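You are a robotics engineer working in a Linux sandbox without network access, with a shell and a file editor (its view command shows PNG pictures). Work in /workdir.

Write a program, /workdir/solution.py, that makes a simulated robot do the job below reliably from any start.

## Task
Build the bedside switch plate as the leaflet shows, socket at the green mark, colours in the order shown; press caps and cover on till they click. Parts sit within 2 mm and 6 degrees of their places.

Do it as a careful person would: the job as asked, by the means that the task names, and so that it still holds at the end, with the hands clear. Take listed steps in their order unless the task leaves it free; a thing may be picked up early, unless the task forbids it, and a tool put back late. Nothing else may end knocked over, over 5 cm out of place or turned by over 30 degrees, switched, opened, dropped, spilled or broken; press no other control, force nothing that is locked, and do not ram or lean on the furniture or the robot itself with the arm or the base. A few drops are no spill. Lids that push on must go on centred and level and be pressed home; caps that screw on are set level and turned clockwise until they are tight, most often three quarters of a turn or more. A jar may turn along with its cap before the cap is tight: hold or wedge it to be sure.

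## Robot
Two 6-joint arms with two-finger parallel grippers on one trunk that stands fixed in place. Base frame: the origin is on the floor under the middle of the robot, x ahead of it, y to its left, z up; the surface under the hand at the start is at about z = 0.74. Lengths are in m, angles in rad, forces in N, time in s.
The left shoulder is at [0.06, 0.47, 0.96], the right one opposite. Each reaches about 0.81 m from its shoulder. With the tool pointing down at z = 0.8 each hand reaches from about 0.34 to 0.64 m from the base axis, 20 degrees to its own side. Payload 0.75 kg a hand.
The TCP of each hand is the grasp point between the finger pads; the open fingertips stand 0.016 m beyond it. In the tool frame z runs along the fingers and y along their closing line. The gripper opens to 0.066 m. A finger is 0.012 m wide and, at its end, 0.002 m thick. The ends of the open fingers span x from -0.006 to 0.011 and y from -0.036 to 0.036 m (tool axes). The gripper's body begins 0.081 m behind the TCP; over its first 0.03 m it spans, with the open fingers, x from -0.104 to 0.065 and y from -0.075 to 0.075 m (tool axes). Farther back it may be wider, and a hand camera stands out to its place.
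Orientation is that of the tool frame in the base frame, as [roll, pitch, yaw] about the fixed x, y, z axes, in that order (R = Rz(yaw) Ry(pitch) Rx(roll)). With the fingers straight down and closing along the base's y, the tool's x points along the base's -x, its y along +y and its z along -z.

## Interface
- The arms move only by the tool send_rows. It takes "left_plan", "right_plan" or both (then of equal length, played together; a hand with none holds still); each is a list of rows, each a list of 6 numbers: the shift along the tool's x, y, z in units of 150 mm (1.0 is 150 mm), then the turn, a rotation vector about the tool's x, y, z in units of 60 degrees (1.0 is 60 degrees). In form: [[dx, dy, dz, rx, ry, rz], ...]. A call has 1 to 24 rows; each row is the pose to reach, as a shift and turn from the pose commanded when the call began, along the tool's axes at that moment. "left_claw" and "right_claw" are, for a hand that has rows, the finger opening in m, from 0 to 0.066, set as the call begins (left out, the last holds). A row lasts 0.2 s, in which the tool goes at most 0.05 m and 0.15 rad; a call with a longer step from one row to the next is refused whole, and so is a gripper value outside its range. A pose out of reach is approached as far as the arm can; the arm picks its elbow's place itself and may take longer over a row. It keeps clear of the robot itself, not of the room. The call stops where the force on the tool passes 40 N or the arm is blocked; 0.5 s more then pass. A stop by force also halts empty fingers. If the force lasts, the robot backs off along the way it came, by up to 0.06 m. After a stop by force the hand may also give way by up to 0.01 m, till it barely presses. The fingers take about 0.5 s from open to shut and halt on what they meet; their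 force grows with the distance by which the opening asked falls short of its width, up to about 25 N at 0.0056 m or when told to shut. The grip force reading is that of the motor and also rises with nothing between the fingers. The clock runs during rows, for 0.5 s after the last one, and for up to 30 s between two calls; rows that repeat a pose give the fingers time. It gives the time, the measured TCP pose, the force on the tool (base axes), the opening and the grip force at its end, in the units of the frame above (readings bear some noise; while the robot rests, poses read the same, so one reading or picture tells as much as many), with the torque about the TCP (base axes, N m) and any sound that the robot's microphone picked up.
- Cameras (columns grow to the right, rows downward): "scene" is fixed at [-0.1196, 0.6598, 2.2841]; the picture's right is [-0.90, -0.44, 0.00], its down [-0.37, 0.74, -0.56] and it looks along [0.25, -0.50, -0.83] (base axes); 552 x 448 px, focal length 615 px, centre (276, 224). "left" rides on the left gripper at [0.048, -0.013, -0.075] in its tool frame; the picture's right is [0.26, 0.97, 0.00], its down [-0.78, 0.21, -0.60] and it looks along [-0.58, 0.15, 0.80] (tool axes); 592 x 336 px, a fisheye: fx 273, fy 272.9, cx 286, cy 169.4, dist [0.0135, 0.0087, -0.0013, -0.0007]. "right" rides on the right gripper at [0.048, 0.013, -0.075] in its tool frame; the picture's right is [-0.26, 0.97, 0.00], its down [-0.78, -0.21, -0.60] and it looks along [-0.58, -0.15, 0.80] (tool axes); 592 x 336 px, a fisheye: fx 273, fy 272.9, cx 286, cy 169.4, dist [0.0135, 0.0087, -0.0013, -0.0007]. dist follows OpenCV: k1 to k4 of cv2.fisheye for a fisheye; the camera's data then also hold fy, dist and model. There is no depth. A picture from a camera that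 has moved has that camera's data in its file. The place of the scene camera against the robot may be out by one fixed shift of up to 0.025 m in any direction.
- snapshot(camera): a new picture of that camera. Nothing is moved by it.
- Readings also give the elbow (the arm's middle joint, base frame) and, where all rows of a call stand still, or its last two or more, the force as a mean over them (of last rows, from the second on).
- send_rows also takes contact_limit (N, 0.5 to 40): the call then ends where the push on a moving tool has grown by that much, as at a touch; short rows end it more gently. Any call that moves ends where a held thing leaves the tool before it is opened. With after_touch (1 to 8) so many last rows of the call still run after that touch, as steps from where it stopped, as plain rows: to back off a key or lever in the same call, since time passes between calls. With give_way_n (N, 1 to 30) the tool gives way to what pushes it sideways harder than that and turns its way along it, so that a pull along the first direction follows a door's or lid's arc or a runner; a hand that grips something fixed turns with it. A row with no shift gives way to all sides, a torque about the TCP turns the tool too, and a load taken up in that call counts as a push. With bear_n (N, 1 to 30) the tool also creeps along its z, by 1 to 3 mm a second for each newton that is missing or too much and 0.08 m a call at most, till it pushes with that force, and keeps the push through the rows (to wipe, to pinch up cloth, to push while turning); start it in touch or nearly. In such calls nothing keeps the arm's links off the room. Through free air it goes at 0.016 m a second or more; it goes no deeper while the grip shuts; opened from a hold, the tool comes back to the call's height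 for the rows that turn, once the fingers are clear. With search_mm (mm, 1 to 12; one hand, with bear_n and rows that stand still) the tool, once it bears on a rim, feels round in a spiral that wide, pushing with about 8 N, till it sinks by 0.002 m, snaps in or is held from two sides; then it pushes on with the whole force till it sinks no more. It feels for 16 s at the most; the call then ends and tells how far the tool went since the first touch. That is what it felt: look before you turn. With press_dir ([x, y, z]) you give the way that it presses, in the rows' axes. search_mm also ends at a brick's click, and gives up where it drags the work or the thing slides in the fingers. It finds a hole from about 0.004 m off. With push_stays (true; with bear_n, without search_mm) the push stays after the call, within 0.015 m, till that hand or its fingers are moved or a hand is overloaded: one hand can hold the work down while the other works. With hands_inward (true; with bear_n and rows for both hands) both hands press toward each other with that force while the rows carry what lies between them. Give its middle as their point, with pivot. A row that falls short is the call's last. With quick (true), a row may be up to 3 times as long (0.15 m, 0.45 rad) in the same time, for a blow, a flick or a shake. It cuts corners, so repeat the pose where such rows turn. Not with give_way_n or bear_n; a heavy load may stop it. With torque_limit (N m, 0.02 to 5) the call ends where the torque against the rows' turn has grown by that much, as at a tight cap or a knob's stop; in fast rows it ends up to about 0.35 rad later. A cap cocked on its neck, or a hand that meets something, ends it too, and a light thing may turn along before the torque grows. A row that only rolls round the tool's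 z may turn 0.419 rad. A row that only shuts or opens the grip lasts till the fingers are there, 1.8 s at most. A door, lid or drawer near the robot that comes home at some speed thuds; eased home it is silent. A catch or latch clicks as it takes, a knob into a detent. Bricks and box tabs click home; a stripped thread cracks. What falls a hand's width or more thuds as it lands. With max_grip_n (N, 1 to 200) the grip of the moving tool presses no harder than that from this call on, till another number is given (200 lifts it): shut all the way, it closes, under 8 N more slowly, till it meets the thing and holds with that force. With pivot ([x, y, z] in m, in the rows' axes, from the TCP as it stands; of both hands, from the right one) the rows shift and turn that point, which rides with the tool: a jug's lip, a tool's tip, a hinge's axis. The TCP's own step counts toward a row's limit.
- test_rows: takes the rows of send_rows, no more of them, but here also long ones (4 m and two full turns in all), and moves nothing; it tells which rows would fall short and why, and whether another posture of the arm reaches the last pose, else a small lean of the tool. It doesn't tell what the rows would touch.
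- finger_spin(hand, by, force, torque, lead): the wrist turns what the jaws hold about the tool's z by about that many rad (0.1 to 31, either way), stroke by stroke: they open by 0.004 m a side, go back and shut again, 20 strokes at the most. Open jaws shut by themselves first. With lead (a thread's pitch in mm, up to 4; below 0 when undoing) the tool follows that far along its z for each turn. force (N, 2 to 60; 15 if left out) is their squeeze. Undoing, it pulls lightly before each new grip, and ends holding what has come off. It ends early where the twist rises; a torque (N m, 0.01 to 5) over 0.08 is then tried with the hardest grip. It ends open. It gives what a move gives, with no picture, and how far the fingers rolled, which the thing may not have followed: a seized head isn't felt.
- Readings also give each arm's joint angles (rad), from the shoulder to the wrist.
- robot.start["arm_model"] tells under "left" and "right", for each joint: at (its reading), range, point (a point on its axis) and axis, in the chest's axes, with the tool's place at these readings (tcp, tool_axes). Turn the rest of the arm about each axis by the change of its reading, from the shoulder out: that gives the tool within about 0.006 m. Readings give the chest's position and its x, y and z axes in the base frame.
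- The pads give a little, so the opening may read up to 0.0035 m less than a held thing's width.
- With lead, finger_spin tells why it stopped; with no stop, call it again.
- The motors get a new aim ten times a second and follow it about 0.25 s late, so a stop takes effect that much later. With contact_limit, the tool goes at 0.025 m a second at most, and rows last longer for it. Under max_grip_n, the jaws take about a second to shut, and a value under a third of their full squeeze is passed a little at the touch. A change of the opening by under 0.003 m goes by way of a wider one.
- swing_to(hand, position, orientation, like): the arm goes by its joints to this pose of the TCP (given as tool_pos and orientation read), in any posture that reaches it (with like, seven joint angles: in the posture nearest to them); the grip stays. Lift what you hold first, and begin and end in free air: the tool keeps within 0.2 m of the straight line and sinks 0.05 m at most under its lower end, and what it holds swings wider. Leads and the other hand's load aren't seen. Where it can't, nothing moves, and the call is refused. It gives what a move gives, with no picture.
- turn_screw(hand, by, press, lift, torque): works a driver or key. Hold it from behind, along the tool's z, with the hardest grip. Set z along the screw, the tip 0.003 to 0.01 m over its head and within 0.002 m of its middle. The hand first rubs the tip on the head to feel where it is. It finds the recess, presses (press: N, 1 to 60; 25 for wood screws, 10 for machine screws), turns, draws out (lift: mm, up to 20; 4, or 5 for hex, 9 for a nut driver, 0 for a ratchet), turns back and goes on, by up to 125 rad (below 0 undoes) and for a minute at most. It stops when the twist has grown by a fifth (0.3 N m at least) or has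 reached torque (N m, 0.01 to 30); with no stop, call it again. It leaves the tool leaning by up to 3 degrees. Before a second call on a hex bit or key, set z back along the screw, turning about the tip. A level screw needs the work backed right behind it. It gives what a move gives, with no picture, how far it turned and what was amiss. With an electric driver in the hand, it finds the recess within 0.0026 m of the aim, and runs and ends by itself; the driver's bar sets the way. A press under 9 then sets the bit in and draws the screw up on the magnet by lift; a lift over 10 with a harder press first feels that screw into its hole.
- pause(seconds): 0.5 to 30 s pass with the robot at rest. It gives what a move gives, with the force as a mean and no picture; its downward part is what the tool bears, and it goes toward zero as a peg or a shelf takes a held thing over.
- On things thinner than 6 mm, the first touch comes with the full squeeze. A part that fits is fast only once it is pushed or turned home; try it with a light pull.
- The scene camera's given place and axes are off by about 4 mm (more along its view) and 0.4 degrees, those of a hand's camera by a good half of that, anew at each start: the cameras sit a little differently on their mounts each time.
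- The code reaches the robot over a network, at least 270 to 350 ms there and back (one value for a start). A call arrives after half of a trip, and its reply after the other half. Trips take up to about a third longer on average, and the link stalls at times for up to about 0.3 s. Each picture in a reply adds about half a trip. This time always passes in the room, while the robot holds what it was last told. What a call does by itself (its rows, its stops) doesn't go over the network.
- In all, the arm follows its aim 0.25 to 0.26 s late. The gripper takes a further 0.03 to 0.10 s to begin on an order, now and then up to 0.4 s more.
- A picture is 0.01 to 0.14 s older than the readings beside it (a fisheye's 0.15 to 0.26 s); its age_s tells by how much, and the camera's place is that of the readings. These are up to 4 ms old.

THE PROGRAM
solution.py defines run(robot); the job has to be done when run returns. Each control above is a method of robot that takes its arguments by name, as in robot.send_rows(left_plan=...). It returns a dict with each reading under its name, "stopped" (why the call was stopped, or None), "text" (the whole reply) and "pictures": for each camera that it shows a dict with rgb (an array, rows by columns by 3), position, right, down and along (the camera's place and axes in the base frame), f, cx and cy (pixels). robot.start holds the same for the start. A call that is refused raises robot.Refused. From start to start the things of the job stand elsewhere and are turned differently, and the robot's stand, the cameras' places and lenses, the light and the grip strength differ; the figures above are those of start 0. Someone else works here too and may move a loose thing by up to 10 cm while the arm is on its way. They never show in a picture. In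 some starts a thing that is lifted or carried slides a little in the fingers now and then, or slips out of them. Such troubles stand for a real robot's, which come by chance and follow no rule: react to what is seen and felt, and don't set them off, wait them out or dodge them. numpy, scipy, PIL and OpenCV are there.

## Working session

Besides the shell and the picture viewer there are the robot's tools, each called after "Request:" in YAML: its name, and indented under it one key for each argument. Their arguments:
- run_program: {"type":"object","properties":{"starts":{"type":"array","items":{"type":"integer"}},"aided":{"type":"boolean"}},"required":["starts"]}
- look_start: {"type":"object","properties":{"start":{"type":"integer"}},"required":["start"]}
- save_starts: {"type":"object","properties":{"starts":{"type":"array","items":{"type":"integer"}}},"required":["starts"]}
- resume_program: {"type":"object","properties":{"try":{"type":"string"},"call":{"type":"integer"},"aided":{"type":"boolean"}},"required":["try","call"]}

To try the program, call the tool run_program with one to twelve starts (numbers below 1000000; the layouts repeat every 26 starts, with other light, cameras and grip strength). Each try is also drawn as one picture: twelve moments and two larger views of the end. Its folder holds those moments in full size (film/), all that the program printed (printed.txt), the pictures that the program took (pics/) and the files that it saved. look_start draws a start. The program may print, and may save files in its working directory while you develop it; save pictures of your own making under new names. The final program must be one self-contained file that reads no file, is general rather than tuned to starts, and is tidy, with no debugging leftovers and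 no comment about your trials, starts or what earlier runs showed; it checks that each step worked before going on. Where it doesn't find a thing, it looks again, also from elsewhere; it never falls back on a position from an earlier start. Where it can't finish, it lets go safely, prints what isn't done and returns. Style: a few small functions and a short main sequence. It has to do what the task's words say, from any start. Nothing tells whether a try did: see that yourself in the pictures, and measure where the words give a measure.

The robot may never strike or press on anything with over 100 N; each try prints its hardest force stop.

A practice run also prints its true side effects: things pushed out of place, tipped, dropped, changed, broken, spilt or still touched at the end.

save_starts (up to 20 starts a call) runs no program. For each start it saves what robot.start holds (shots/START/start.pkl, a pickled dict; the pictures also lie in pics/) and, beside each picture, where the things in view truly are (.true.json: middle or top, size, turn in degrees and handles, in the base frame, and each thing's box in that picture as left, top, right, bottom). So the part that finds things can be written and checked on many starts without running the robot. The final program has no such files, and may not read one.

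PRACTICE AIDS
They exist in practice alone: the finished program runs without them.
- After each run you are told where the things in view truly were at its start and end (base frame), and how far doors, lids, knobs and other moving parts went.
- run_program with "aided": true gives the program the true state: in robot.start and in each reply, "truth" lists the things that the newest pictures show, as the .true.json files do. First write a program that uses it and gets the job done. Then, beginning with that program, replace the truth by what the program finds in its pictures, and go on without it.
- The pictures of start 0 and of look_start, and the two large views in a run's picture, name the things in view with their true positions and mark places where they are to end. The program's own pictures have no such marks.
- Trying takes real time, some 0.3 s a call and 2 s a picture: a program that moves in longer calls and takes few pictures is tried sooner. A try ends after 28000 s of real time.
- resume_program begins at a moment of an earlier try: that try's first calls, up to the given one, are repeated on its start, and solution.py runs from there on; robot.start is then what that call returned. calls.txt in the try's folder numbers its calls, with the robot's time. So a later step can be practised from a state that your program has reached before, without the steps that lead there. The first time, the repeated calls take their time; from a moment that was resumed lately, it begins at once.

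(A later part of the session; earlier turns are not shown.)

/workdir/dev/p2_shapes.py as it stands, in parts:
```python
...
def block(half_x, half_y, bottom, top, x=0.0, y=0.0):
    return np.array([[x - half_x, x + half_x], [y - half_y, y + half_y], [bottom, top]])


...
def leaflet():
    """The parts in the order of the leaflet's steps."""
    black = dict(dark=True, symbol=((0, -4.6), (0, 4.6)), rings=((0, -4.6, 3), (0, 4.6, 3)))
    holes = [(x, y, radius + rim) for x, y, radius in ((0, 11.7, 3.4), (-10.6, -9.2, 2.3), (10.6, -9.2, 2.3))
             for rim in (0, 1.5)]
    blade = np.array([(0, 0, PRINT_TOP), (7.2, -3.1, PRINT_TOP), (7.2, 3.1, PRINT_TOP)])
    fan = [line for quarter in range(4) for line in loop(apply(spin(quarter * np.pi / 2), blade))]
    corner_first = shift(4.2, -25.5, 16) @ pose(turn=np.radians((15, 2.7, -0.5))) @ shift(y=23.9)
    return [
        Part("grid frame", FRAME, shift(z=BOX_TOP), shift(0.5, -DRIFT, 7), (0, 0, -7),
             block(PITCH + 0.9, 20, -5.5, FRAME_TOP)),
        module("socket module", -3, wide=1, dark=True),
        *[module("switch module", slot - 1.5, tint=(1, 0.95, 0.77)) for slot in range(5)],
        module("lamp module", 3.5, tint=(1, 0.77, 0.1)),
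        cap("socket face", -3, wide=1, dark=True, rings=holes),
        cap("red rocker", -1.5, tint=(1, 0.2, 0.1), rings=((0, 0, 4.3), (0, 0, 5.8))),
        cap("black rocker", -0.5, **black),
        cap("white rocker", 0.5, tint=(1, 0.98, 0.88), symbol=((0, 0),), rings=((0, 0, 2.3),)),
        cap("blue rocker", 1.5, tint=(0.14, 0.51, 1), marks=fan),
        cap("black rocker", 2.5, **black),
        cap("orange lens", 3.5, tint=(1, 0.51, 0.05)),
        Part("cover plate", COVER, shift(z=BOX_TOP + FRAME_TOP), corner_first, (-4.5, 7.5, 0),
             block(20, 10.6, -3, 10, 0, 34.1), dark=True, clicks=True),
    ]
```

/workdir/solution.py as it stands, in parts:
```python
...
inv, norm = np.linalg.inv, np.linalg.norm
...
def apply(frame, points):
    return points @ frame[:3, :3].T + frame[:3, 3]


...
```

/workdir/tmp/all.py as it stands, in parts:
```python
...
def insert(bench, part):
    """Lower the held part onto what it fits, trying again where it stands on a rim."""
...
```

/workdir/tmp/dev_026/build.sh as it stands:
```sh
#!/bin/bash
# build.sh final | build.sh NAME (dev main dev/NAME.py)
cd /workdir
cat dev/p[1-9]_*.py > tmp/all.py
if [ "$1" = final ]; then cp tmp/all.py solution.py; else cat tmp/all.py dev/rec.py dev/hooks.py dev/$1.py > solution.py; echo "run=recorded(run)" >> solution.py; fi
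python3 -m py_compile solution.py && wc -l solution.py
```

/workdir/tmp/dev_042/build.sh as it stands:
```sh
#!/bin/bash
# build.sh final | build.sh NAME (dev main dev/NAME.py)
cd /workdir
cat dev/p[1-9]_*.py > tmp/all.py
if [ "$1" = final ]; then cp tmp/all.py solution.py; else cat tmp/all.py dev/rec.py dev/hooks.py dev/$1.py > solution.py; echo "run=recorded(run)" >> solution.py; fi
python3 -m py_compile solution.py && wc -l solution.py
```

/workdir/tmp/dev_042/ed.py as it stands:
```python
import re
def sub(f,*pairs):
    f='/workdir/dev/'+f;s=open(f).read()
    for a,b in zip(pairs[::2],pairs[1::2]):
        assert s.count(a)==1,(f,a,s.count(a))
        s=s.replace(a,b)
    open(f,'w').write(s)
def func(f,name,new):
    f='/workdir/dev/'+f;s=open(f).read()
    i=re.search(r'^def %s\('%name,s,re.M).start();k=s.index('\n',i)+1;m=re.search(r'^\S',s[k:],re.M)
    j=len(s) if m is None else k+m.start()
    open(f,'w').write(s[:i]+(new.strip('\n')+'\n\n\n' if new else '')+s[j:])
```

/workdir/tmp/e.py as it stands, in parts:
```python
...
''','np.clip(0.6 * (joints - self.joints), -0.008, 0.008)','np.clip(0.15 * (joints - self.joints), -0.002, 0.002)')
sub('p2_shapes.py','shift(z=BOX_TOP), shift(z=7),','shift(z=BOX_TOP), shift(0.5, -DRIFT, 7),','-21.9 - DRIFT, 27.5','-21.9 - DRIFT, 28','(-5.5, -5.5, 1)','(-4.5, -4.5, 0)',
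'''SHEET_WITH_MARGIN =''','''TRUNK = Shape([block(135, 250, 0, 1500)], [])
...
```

View /workdir/tmp/a.png

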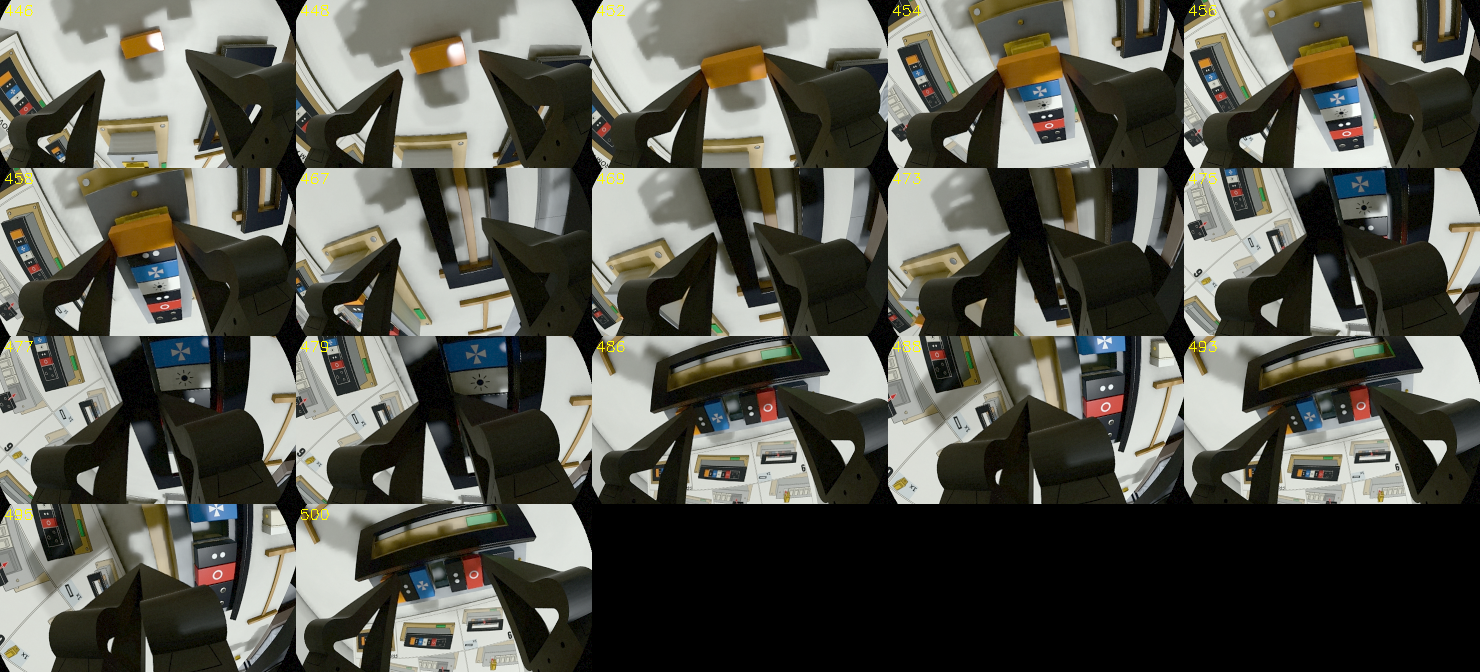

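```bash
cd /workdir; cat dev/hooks.py; cat dev/mkres.py; cat tmp/r1.py; dev/build.sh m3
```

```text
def _fn(name,fn):
    orig=globals()[name]; globals()[name]=lambda *a,**k: fn(orig,*a,**k)
LAST={};DATA=[];FITS=[]
def _fit(o,s,shape,frame,*a,**k):
    r=o(s,shape,frame,*a,**k); FITS.append(r); return r
_wrap(View,'fit',_fit)
def _look2(o,s,*a,**k):
    v=o(s,*a,**k); FITS.clear()
    DATA.append(dict(kind='look',call=v.n,side=s.side,camera=v.camera,tool=s.tool,opening=s.opening,box=B.box,
        parts=[(p.pose,p.seated) for p in B.parts],error=s.error.copy())); return v
_wrap(Arm,'look',_look2)
def _after(name):
    def f(o,bench,*a,**k):
        arm=next((x for x in a if isinstance(x,Arm)),bench.right);part=next((x for x in a if isinstance(x,Part)),arm.load)
        prior=part.pose;held=arm.held;n=len(DATA)
        try: return o(bench,*a,**k)
        finally:
          if len(DATA)>n and FITS:
            if name=='track': prior=arm.tool@held
            if name=='check_seated': prior=bench.box@part.seat
            r=max(FITS,key=lambda r:r[1]+(r[0] is part.pose))
            if name=='check_seated': r=max(FITS[-19:],key=lambda f:f[1])
            if name=='track': r=max(FITS[-3:],key=lambda f:f[1]-14*norm(gap(prior,f[0])[:3]))
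            DATA[-1].update(kind=name,part=bench.parts.index(part),prior=prior,result=r,args=[x for x in a if np.isscalar(x)])
            log(name,'%.2f '%r[1]+fmt(gap(np.eye(4),inv(prior)@r[0])*U))
    return f
for n,m in (('locate','locate'),('track','track'),('inspect','check_seated')): _fn(n,_after(m))
def _pick(o,b,part,arm,hold,width):
    log('PICK',part.name,arm.side,fmt(gap(np.eye(4),part.pose)*U,0),'z',fmt((part.pose@hold)[:3,2],3),width); return o(b,part,arm,hold,width)
_fn('pick',_pick)
def _survey(o,b,*a,**k):
    t=time.time(); n=len(DATA); r=o(b,*a,**k)
    for d in DATA[n:]: d.update(kind='survey',group=n)
    log('SURVEY','%.0fs'%(time.time()-t),'; '.join(p.name[:8]+fmt(gap(np.eye(4),p.pose)[[0,1,5]]*U[[0,1,5]],0) for p in b.parts if p.pose is not None and not p.seated)); return r
_fn('survey',_survey)
def _tr(o,s,*a):
    log('TROUBLE',*a); o(s,*a)
_wrap(Trouble,'__init__',_tr)
def _bi(o,s,*a):
    global B
    B=s; o(s,*a)
_wrap(Bench,'__init__',_bi)
def _dump(o,s):
    o(s); pickle.dump(DATA,open('data.pkl','wb'))
_wrap(Rec,'dump',_dump)
# mkres.py RUN CALL BODY.py -> solution.py that restores the bench at that (snapshot) call and runs body(bench)
import sys,pickle,base64,os,numpy as np
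from scipy.spatial.transform import Rotation
run,call,body=sys.argv[1],int(sys.argv[2]),sys.argv[3]
D=pickle.load(open(f'runs/{run}/data.pkl','rb'));st,calls=pickle.load(open(f'runs/{run}/log.pkl','rb'))
D=[d for d in D if d.get('call',1e9)<=call];S={'parts':D[-1]['parts'],'box':D[-1]['box'],'model':st['arm_model'],'next':[c[:2] for c in calls[call:call+40]]}
S['stand']=[next((d['parts'][i][0] for d in D if d['parts'][i][0] is not None),None) for i in range(16)]
for sd in('left','right'):
    d=[d for d in D if d['side']==sd][-1]
    for n,k,r in calls[:call]:
        if n=='swing_to' and k['hand']==sd: p,R=np.array(k['position']),Rotation.from_euler('xyz',k['orientation'])
        if sd+'_plan' in k: w=np.array(k[sd+'_plan'][-1]);p,R=p+R.apply(w[:3]*.15),R*Rotation.from_rotvec(w[3:]*np.pi/3)
    S[sd]=(d['error'],np.linalg.inv(d['tool'])@d['camera'],p,R.as_rotvec())
S['load']=(D[-1]['part'],np.linalg.inv(D[-1]['tool'])@D[-1]['result'][0]) if D[-1]['kind']=='track' else None
open('dev/_r.py','w').write(open('dev/m3.py').read()+f'''
import base64
S=pickle.loads(base64.b64decode({base64.b64encode(pickle.dumps(S))!r}))
def run(robot):
    robot.start=dict(robot.start,arm_model=S['model'],**{{k:v for k,v in robot.pause(seconds=.5).items() if k!='pictures'}})
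    b=Bench(robot);b.box=S['box'];b.fixed=[(BOX,b.box)];b.busy=b.right
    for p,(a,s),st in zip(b.parts,S['parts'],S['stand']): p.pose,p.seated,p.stand=a,s,st
    for arm in(b.left,b.right):
        arm.error,mount,p,r=S[arm.side];arm.aim=pose(p,r);arm.spread=np.diag(np.repeat([.002,.003,.001],3))**2
    arm=b.right;arm.look();arm.mounts=[gap(arm.mount if not arm.mounts else nudged(arm.mount,-arm.mounts[0]),mount)]*12
    if S['load']: arm.load,arm.held=b.parts[S['load'][0]],S['load'][1]
    arm.clicks=sum(p.clicks and p.seated for p in b.parts)
    body(b)
def peek(names=('cover plate',),cam='right'):
    r=REC.snapshot(camera=cam);DATA.append(dict(kind='extra'))
    log('PEEK',[(t['name'][:5],t['centre'],t.get('yaw'),t.get('tilt'),t.get('foot_top_z')) for t in r.get('truth') or [] if t['name'] in names])
'''+open(body).read())
os.system('dev/build.sh _r')
import sys,pickle,glob,numpy as np
for d in sorted(glob.glob('runs/'+sys.argv[1])):
    try: st,calls=pickle.load(open(f'{d}/log.pkl','rb'))
    except Exception: continue
    for i,(n,k,r) in enumerate(calls):
        if i>300 and .028<k.get('right_claw',0)<.033 and len(k['right_plan'])==3:
            o=[]
            for j in (i-3,i-2,i+1):
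                T=calls[j][2].get('truth') or [];t=[t for t in T if 'cover' in t['name']]
                if t and t[0]['centre'][2]>.78: t=t[0];z=t['centre'][2]*1e3-802;s=23.9*np.sin(np.radians(t['tilt']));o.append('%.0f/%.0f x%d y%d T%d'%(z+s,z-s,round(-190-t['centre'][1]*1e3),round(t['centre'][0]*1e3)%50-35,max(q.get('tilt') or 0 for q in T if 'rocker' in q['name'] or 'lens' in q['name'])))
            if o: print(d[-3:],' | '.join(o))
1480 solution.py
```

Request:
run_program:
  starts: [281,307]
  aided: true

```text
start 281: the program ran to its end; ended at 1084 s after 509 calls; force stops 0; side effects: none; picture: runs/043_start281/film.png
truly, at the start (base frame, m): grid frame middle [0.286, -0.035, 0.754], turned -88.0 degrees; wide socket module middle [0.607, -0.005, 0.757], turned -81.0 degrees; pilot lamp module middle [0.46, -0.01, 0.757], turned -76.0 degrees; switch module middle [0.383, -0.004, 0.757], turned -92.0 degrees; switch module middle [0.508, 0.09, 0.757], turned -126.0 degrees; switch module middle [0.388, 0.07, 0.757], turned -73.0 degrees; switch module middle [0.292, 0.137, 0.757], turned -110.0 degrees; switch module middle [0.54, 0.184, 0.757], turned -93.0 degrees; socket face middle [0.526, -0.487, 0.746], turned -99.0 degrees; orange lens middle [0.449, -0.452, 0.746], turned -82.0 degrees; red rocker middle [0.404, -0.527, 0.746], turned -130.0 degrees; black rocker middle [0.551, -0.399, 0.746], turned -74.0 degrees; white rocker middle [0.294, -0.508, 0.746], turned -110.0 degrees; blue rocker middle [0.498, -0.559, 0.746], turned -92.0 degrees; black rocker middle [0.418, -0.392, 0.746], turned -123.0 degrees; cover plate middle [0.311, -0.328, 0.757], turned -89.0 degrees
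truly, at the end (base frame, m): grid frame middle [0.485, -0.19, 0.794], turned -90.0 degrees; pilot lamp module middle [0.486, -0.267, 0.79], turned -90.0 degrees; switch module middle [0.486, -0.178, 0.79], turned -90.0 degrees; switch module middle [0.486, -0.2, 0.79], turned -90.0 degrees; switch module middle [0.486, -0.245, 0.79], turned -90.0 degrees; switch module middle [0.486, -0.156, 0.79], turned -90.0 degrees; socket face middle [0.486, -0.123, 0.805], turned -90.0 degrees; orange lens middle [0.486, -0.267, 0.805], turned -90.0 degrees; red rocker middle [0.486, -0.156, 0.805], turned -90.0 degrees; black rocker middle [0.486, -0.245, 0.805], turned -90.0 degrees; white rocker middle [0.486, -0.2, 0.805], turned -90.0 degrees; blue rocker middle [0.486, -0.222, 0.805], turned -90.0 degrees; black rocker middle [0.486, -0.178, 0.805], turned -90.0 degrees; cover plate middle [0.485, -0.19, 0.802], turned -90.0 degrees; blue dispenser pump head middle [0.405, 0.32, 0.896], slid to -0.0 (shut 0.0, open 0.011); blue dispenser pump middle [0.405, 0.325, 0.811], turned -90.0 degrees
truly, parts that move: blue dispenser pump head slides from 0 (shut) to 11 (open) mm: -0 at the start, -0 to -0 on the way, -0 at the end

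start 307: the program ran to its end; ended at 1073 s after 519 calls; force stops 0; side effects: none; picture: runs/043_start307/film.png
truly, at the start (base frame, m): grid frame middle [0.286, -0.035, 0.754], turned -88.0 degrees; wide socket module middle [0.607, -0.005, 0.757], turned -81.0 degrees; pilot lamp module middle [0.46, -0.01, 0.757], turned -76.0 degrees; switch module middle [0.383, -0.004, 0.757], turned -92.0 degrees; switch module middle [0.508, 0.09, 0.757], turned -126.0 degrees; switch module middle [0.388, 0.07, 0.757], turned -73.0 degrees; switch module middle [0.292, 0.137, 0.757], turned -110.0 degrees; switch module middle [0.54, 0.184, 0.757], turned -93.0 degrees; socket face middle [0.526, -0.487, 0.746], turned -99.0 degrees; orange lens middle [0.449, -0.452, 0.746], turned -82.0 degrees; red rocker middle [0.404, -0.527, 0.746], turned -130.0 degrees; black rocker middle [0.551, -0.399, 0.746], turned -74.0 degrees; white rocker middle [0.294, -0.508, 0.746], turned -110.0 degrees; blue rocker middle [0.498, -0.559, 0.746], turned -92.0 degrees; black rocker middle [0.418, -0.392, 0.746], turned -123.0 degrees; cover plate middle [0.311, -0.328, 0.757], turned -89.0 degrees
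truly, at the end (base frame, m): pilot lamp module middle [0.486, -0.267, 0.79], turned -90.0 degrees; switch module middle [0.486, -0.245, 0.79], turned -90.0 degrees; socket face middle [0.485, -0.123, 0.805], turned -90.0 degrees; orange lens middle [0.486, -0.267, 0.805], turned -90.0 degrees; red rocker middle [0.486, -0.156, 0.805], turned -90.0 degrees; black rocker middle [0.486, -0.178, 0.805], turned -90.0 degrees; white rocker middle [0.486, -0.2, 0.805], turned -90.0 degrees; blue rocker middle [0.486, -0.223, 0.805], turned -91.0 degrees; black rocker middle [0.486, -0.245, 0.805], turned -90.0 degrees; cover plate middle [0.485, -0.19, 0.802], turned -89.0 degrees; blue dispenser pump head middle [0.405, 0.32, 0.896], slid to -0.0 (shut 0.0, open 0.011); blue dispenser pump middle [0.405, 0.325, 0.811], turned -90.0 degrees; brass thumb nut middle [0.295, 0.32, 0.747], turned 90.0 degrees; frame rest middle [0.311, -0.328, 0.746], turned -89.0 degrees; black dispenser pump head middle [0.475, 0.32, 0.896], slid to -0.0 (shut 0.0, open 0.011); brass thumb nut middle [0.295, 0.39, 0.747], turned 90.0 degrees
truly, parts that move: blue dispenser pump head slides from 0 (shut) to 11 (open) mm: -0 at the start, -0 to -0 on the way, -0 at the end; black dispenser pump head slides from 0 (shut) to 11 (open) mm: -0 at the start, -0 to -0 on the way, -0 at the end
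```

```bash
cd /workdir; python3 tmp/r1.py '043*'; python3 tmp/r1.py '037*'; grep -n -A22 'PICK cover' runs/043_start281/dev.txt | head -50 | cut -c1-200
```

```text
281 21/9 x2 y-4 T0 | 19/7 x-2 y1 T0 | 1/1 x-2 y1 T0
307 22/10 x4 y-3 T0 | 21/9 x1 y1 T0 | 7/5 x1 y1 T0
243 21/9 x3 y-4 T0 | 20/8 x0 y1 T0 | 1/1 x0 y0 T0
246 23/11 x2 y-3 T0 | 21/9 x-1 y1 T0 | 10/2 x-1 y0 T0
262 23/11 x1 y-4 T0 | 22/10 x-2 y1 T1 | 1/1 x0 y0 T0
263 21/9 x2 y-3 T0 | 20/8 x-2 y1 T0 | 1/1 x-2 y1 T0
265 21/9 x1 y-3 T0 | 20/8 x-1 y1 T0 | 1/1 x0 y0 T0
266 22/10 x2 y-5 T0 | 20/8 x-2 y1 T0 | 1/1 x-2 y1 T0
267 21/9 x2 y-3 T0 | 20/8 x-1 y1 T0 | 1/1 x-2 y2 T0
268 22/10 x5 y-4 T0 | 21/9 x2 y1 T0 | 7/5 x2 y-1 T0
272 22/10 x1 y-4 T0 | 21/9 x-2 y1 T1 | 1/1 x0 y0 T0
273 21/9 x4 y-4 T0 | 21/9 x0 y1 T0 | 1/1 x0 y0 T0
275 22/10 x3 y-5 T0 | 21/9 x-1 y1 T0 | 1/1 x0 y0 T0
276 21/9 x4 y-4 T0 | 20/8 x1 y1 T0 | 7/5 x1 y0 T0
609: 474 PICK cover plate right [316 -332 751 -0 -0 -88] z [-0.001 -0.006 -1.000] 21.200000000000003
610- 475 move r [350.0 -327.2 819.3] miss [1.2 -0.1 0.8 0.1 -0.1 0.1] F [3 1 5] o65.6
611- 476 cal right 0.85 [-1.4 -1.8 0.8 0.1 0.1 -0.0] [17 4 -4 3 -20 16 1 -9 3]
612- 476 locate 0.84 [0.6 -1.6 2.9 -0.1 0.7 0.0]
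613- 477 move r [348.5 -328.5 787.1] miss [1.5 0.4 0.4 0.0 -0.2 0.2] F [3 2 5] o30.6
614- 478 cal right 0.85 [0.4 0.5 -1.1 -0.0 -0.1 -0.1] [16 4 -6 2 -19 19 1 -8 1]
615- 478 locate 0.82 [-0.1 0.5 -1.0 0.1 -0.1 -0.1]
616- 479 move r [349.0 -328.3 766.3] miss [0.5 0.1 1.3 0.1 -0.1 0.1] F [3 1 5] o30.6
617- 481 move r [349.2 -328.3 779.3] miss [1.5 0.1 -0.3 -0.2 0.1 0.0] F [-2 -2 -8] o21.0
618- 482 cal right 0.88 [0.3 -0.0 -0.4 0.0 -0.1 -0.1] [15 3 -6 1 -20 20 0 -8 1]
619- 482 track 0.83 [-0.1 -0.2 0.2 0.2 -0.1 -0.1]
620- 483 move r [513.3 -190.7 872.0] miss [-2.0 -2.3 -3.6 -0.4 0.5 -0.0] F [-4 -2 4] o21.0
621- 484 cal right 0.00 [0.0 0.0 0.0 0.0 0.0 0.0] [15 3 -6 1 -20 20 0 -8 1]
622- 484 track 0.79 [-0.1 -0.3 -0.4 0.3 -0.2 0.1]
623- 485 move r [513.6 -190.7 854.4] miss [-1.4 -0.6 -1.5 -0.2 0.2 -0.3] F [3 2 5] o21.0
624- 486 cal right 0.00 [0.0 0.0 0.0 0.0 0.0 0.0] [15 3 -6 1 -20 20 0 -8 1]
625- 486 track 0.80 [0.1 0.5 0.2 0.0 0.0 0.0]
626- 487 move r [513.2 -190.6 846.1] miss [-0.7 -0.0 -1.3 -0.2 0.3 0.3] F [3 2 3] o21.0
627- 488 cal right 0.00 [0.0 0.0 0.0 0.0 0.0 0.0] [15 3 -6 1 -20 20 0 -8 1]
628- 488 track 0.79 [0.2 -0.4 -0.0 -0.2 0.0 0.0]
629- 489 move r [513.5 -190.5 835.7] miss [-0.4 -0.7 -0.9 -0.1 -0.0 0.0] F [2 2 4] o21.0
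630- 490 move r [520.5 -186.6 834.8] miss [-2.3 -0.5 -1.6 -0.3 0.6 0.1] F [-17 -10 2] o21.0
631- 491 move r [518.2 -187.1 833.3] miss [-0.1 -0.1 -0.2 0.0 0.0 -0.0] F [10 6 -1] o21.0
```

```bash
cd /workdir; cat > tmp/rel.py <<'E'
import numpy as np
from scipy.spatial.transform import Rotation
def show(tag,r):
    print(tag,'t',r.get('t'),r.get('right_tool_pos'),'o',r.get('right_opening'),'F',r.get('right_contact_force'),r['text'].partition('heard:')[2][:60],
      [(t['name'][:5],t['centre'],t.get('tilt')) for t in r.get('truth') or [] if t['name'] in ('cover plate','white rocker')])
def go(robot,R,ds,claw=None):
    k={} if claw is None else dict(right_claw=claw/1e3)
    return robot.send_rows(right_plan=[list(R.inv().apply(np.array(d)/150.))+[0,0,0] for d in ds],**k)
def run(robot):
    r=robot.pause(seconds=.5); R=Rotation.from_euler('xyz',r['right_orientation']); robot.snapshot(camera='right'); show('start',robot.snapshot(camera='scene')|r)
    show('open',go(robot,R,[(0,0,0)]*3,r['right_opening']*1e3+9)); robot.snapshot(camera='right'); robot.snapshot(camera='scene')
    for i in range(3):
        show('up',go(robot,R,[(0,0,4),(0,0,8),(0,0,12)])); robot.snapshot(camera='right')
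E
cp tmp/rel.py solution.py
```

```text
(no output)
```

Request:
resume_program:
  try: "042_start281"
  call: 482
  aided: true

```text
start 281: the program ran to its end; ended at 989 s after 12 calls; force stops 0; side effects: sw rocker2 is still touched; sw cover is still touched; picture: runs/044_start281/film.png
truly, at the start (base frame, m): grid frame middle [0.286, -0.035, 0.754], turned -88.0 degrees; wide socket module middle [0.607, -0.005, 0.757], turned -81.0 degrees; pilot lamp module middle [0.46, -0.01, 0.757], turned -76.0 degrees; switch module middle [0.383, -0.004, 0.757], turned -92.0 degrees; switch module middle [0.508, 0.09, 0.757], turned -126.0 degrees; switch module middle [0.388, 0.07, 0.757], turned -73.0 degrees; switch module middle [0.292, 0.137, 0.757], turned -110.0 degrees; switch module middle [0.54, 0.184, 0.757], turned -93.0 degrees; socket face middle [0.526, -0.487, 0.746], turned -99.0 degrees; orange lens middle [0.449, -0.452, 0.746], turned -82.0 degrees; red rocker middle [0.404, -0.527, 0.746], turned -130.0 degrees; black rocker middle [0.551, -0.399, 0.746], turned -74.0 degrees; white rocker middle [0.294, -0.508, 0.746], turned -110.0 degrees; blue rocker middle [0.498, -0.559, 0.746], turned -92.0 degrees; black rocker middle [0.418, -0.392, 0.746], turned -123.0 degrees; cover plate middle [0.311, -0.328, 0.757], turned -89.0 degrees
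truly, at the end (base frame, m): grid frame middle [0.485, -0.19, 0.794], turned -90.0 degrees; wide socket module middle [0.485, -0.124, 0.79], turned -90.0 degrees; pilot lamp module middle [0.485, -0.268, 0.79], turned -90.0 degrees; switch module middle [0.485, -0.179, 0.79], turned -91.0 degrees; switch module middle [0.485, -0.202, 0.79], turned -90.0 degrees; switch module middle [0.485, -0.246, 0.79], turned -90.0 degrees; switch module middle [0.485, -0.224, 0.79], turned -90.0 degrees; switch module middle [0.485, -0.157, 0.79], turned -90.0 degrees; socket face middle [0.485, -0.124, 0.805], turned -90.0 degrees; orange lens middle [0.485, -0.268, 0.805], turned -90.0 degrees; red rocker middle [0.485, -0.157, 0.805], turned -90.0 degrees; black rocker middle [0.485, -0.246, 0.805], turned -90.0 degrees; white rocker middle [0.48, -0.203, 0.827], turned -90.0 degrees; blue rocker middle [0.485, -0.224, 0.805], turned -90.0 degrees; black rocker middle [0.485, -0.179, 0.805], turned -90.0 degrees; cover plate middle [0.48, -0.192, 0.833], turned -91.0 degrees
start t 978.8 [0.5185, -0.1919, 0.8291] o 0.021 F [7.6, 6.5, -0.2]  [('white', [0.486, -0.2, 0.805], 0), ('cover', [0.486, -0.189, 0.815], 13)]
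open t 982.0 [0.5212, -0.1929, 0.8304] o 0.03 F [5.1, 1.4, -0.4]  [('white', [0.485, -0.2, 0.806], 2), ('cover', [0.486, -0.189, 0.812], 11)]
up t 984.6 [0.5183, -0.194, 0.833] o 0.0295 F [1.4, 0.8, -7.1]  [('white', [0.483, -0.201, 0.808], 6), ('cover', [0.483, -0.19, 0.813], 14)]
up t 986.7 [0.5162, -0.1949, 0.8396] o 0.0298 F [2.3, 1.6, -9.3]  pop [('white', [0.481, -0.203, 0.814], 8), ('cover', [0.481, -0.191, 0.819], 16)]
up t 988.7 [0.5156, -0.1954, 0.852] o 0.0301 F [-1.4, -0.9, -8.2]  [('white', [0.48, -0.203, 0.827], 7), ('cover', [0.48, -0.192, 0.832], 14)]
```

```bash
cd /workdir; python3 - <<'E'
import glob,cv2,numpy as np
p=sorted(f for f in glob.glob('runs/044_start281/pics/*_right.png') if '/000_' not in f)
ims=[(255*(cv2.imread(f)/255.)**.5).astype(np.uint8) for f in p]
cv2.imwrite('tmp/a.png',np.vstack([np.hstack(ims[:2]),np.hstack([ims[2],ims[4]])]))
E
python3 tmp/r1.py '035*'; python3 tmp/r1.py '030*'
```

```text
234 23/11 x2 y-4 T0 | 22/10 x-2 y1 T0 | 1/1 x-2 y1 T0
235 21/9 x2 y-3 T0 | 18/8 x-1 y1 T0 | 1/1 x-2 y-1 T0
237 22/10 x3 y-3 T0 | 19/9 x-1 y1 T0 | 1/1 x0 y0 T0
244 21/9 x2 y-2 T0 | 19/9 x-1 y1 T0 | 1/1 x-2 y2 T0
245 21/9 x1 y-3 T0 | 20/8 x-2 y1 T0 | 1/1 x-2 y1 T0
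246 25/15 x0 y0 T1 | 26/16 x-4 y6 T0 | 18/4 x-5 y12 T0
248 21/9 x2 y-5 T0 | 20/8 x-1 y0 T0 | 1/1 x0 y0 T0
255 21/9 x2 y-1 T0 | 19/9 x-1 y1 T0 | 1/1 x0 y0 T0
258 22/10 x3 y-3 T0 | 19/9 x0 y1 T0 | 1/1 x0 y0 T0
259 23/11 x2 y-2 T0 | 21/9 x-1 y1 T0 | 1/1 x0 y0 T0
212 27/11 x2 y-5 T0 | 25/9 x0 y0 T0 | 1/1 x0 y0 T0
213 28/12 x2 y-3 T0 | 25/9 x0 y0 T0 | 10/2 x-1 y-1 T0
214 28/12 x2 y-5 T0 | 27/11 x-1 y0 T0 | 10/2 x-1 y0 T0
215 27/11 x1 y-3 T0 | 25/11 x-1 y0 T0 | 1/1 x0 y0 T0
217 27/11 x2 y-3 T0 | 24/10 x-1 y0 T0 | 1/1 x0 y0 T0
218 27/11 x3 y-3 T0 | 26/10 x0 y0 T0 | 1/1 x0 y2 T0
219 29/13 x3 y-3 T0 | 27/11 x1 y0 T0 | 7/5 x0 y1 T0
220 27/11 x-1 y-3 T0 | 24/10 x-3 y0 T2 | 10/2 x-1 y0 T0
221 28/12 x3 y-3 T0 | 26/10 x1 y0 T0 | 14/6 x1 y0 T0
222 27/11 x3 y-4 T0 | 26/10 x1 y0 T0 | 7/5 x1 y1 T0
223 28/12 x3 y-5 T0 | 27/11 x0 y-1 T0 | 10/2 x-1 y-1 T0
```

View /workdir/tmp/a.png

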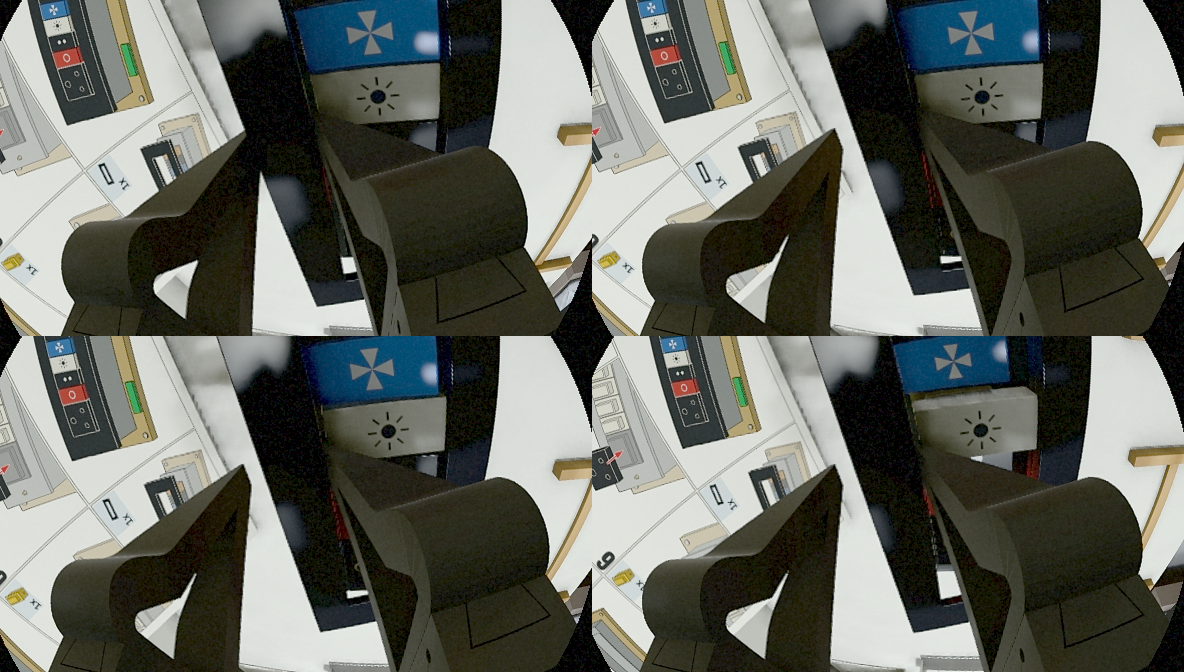

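```bash
cd /workdir; python3 - <<'E'
import sys
sys.path.insert(0,'dev')
from ed import *
sub('p2_shapes.py','block(20, 10.6, -3, 10, 0, 34.1)','block(20, 10.6, 0, 10, 0, 34.1)')
E
dev/build.sh m3
```

```text
1480 solution.py
```

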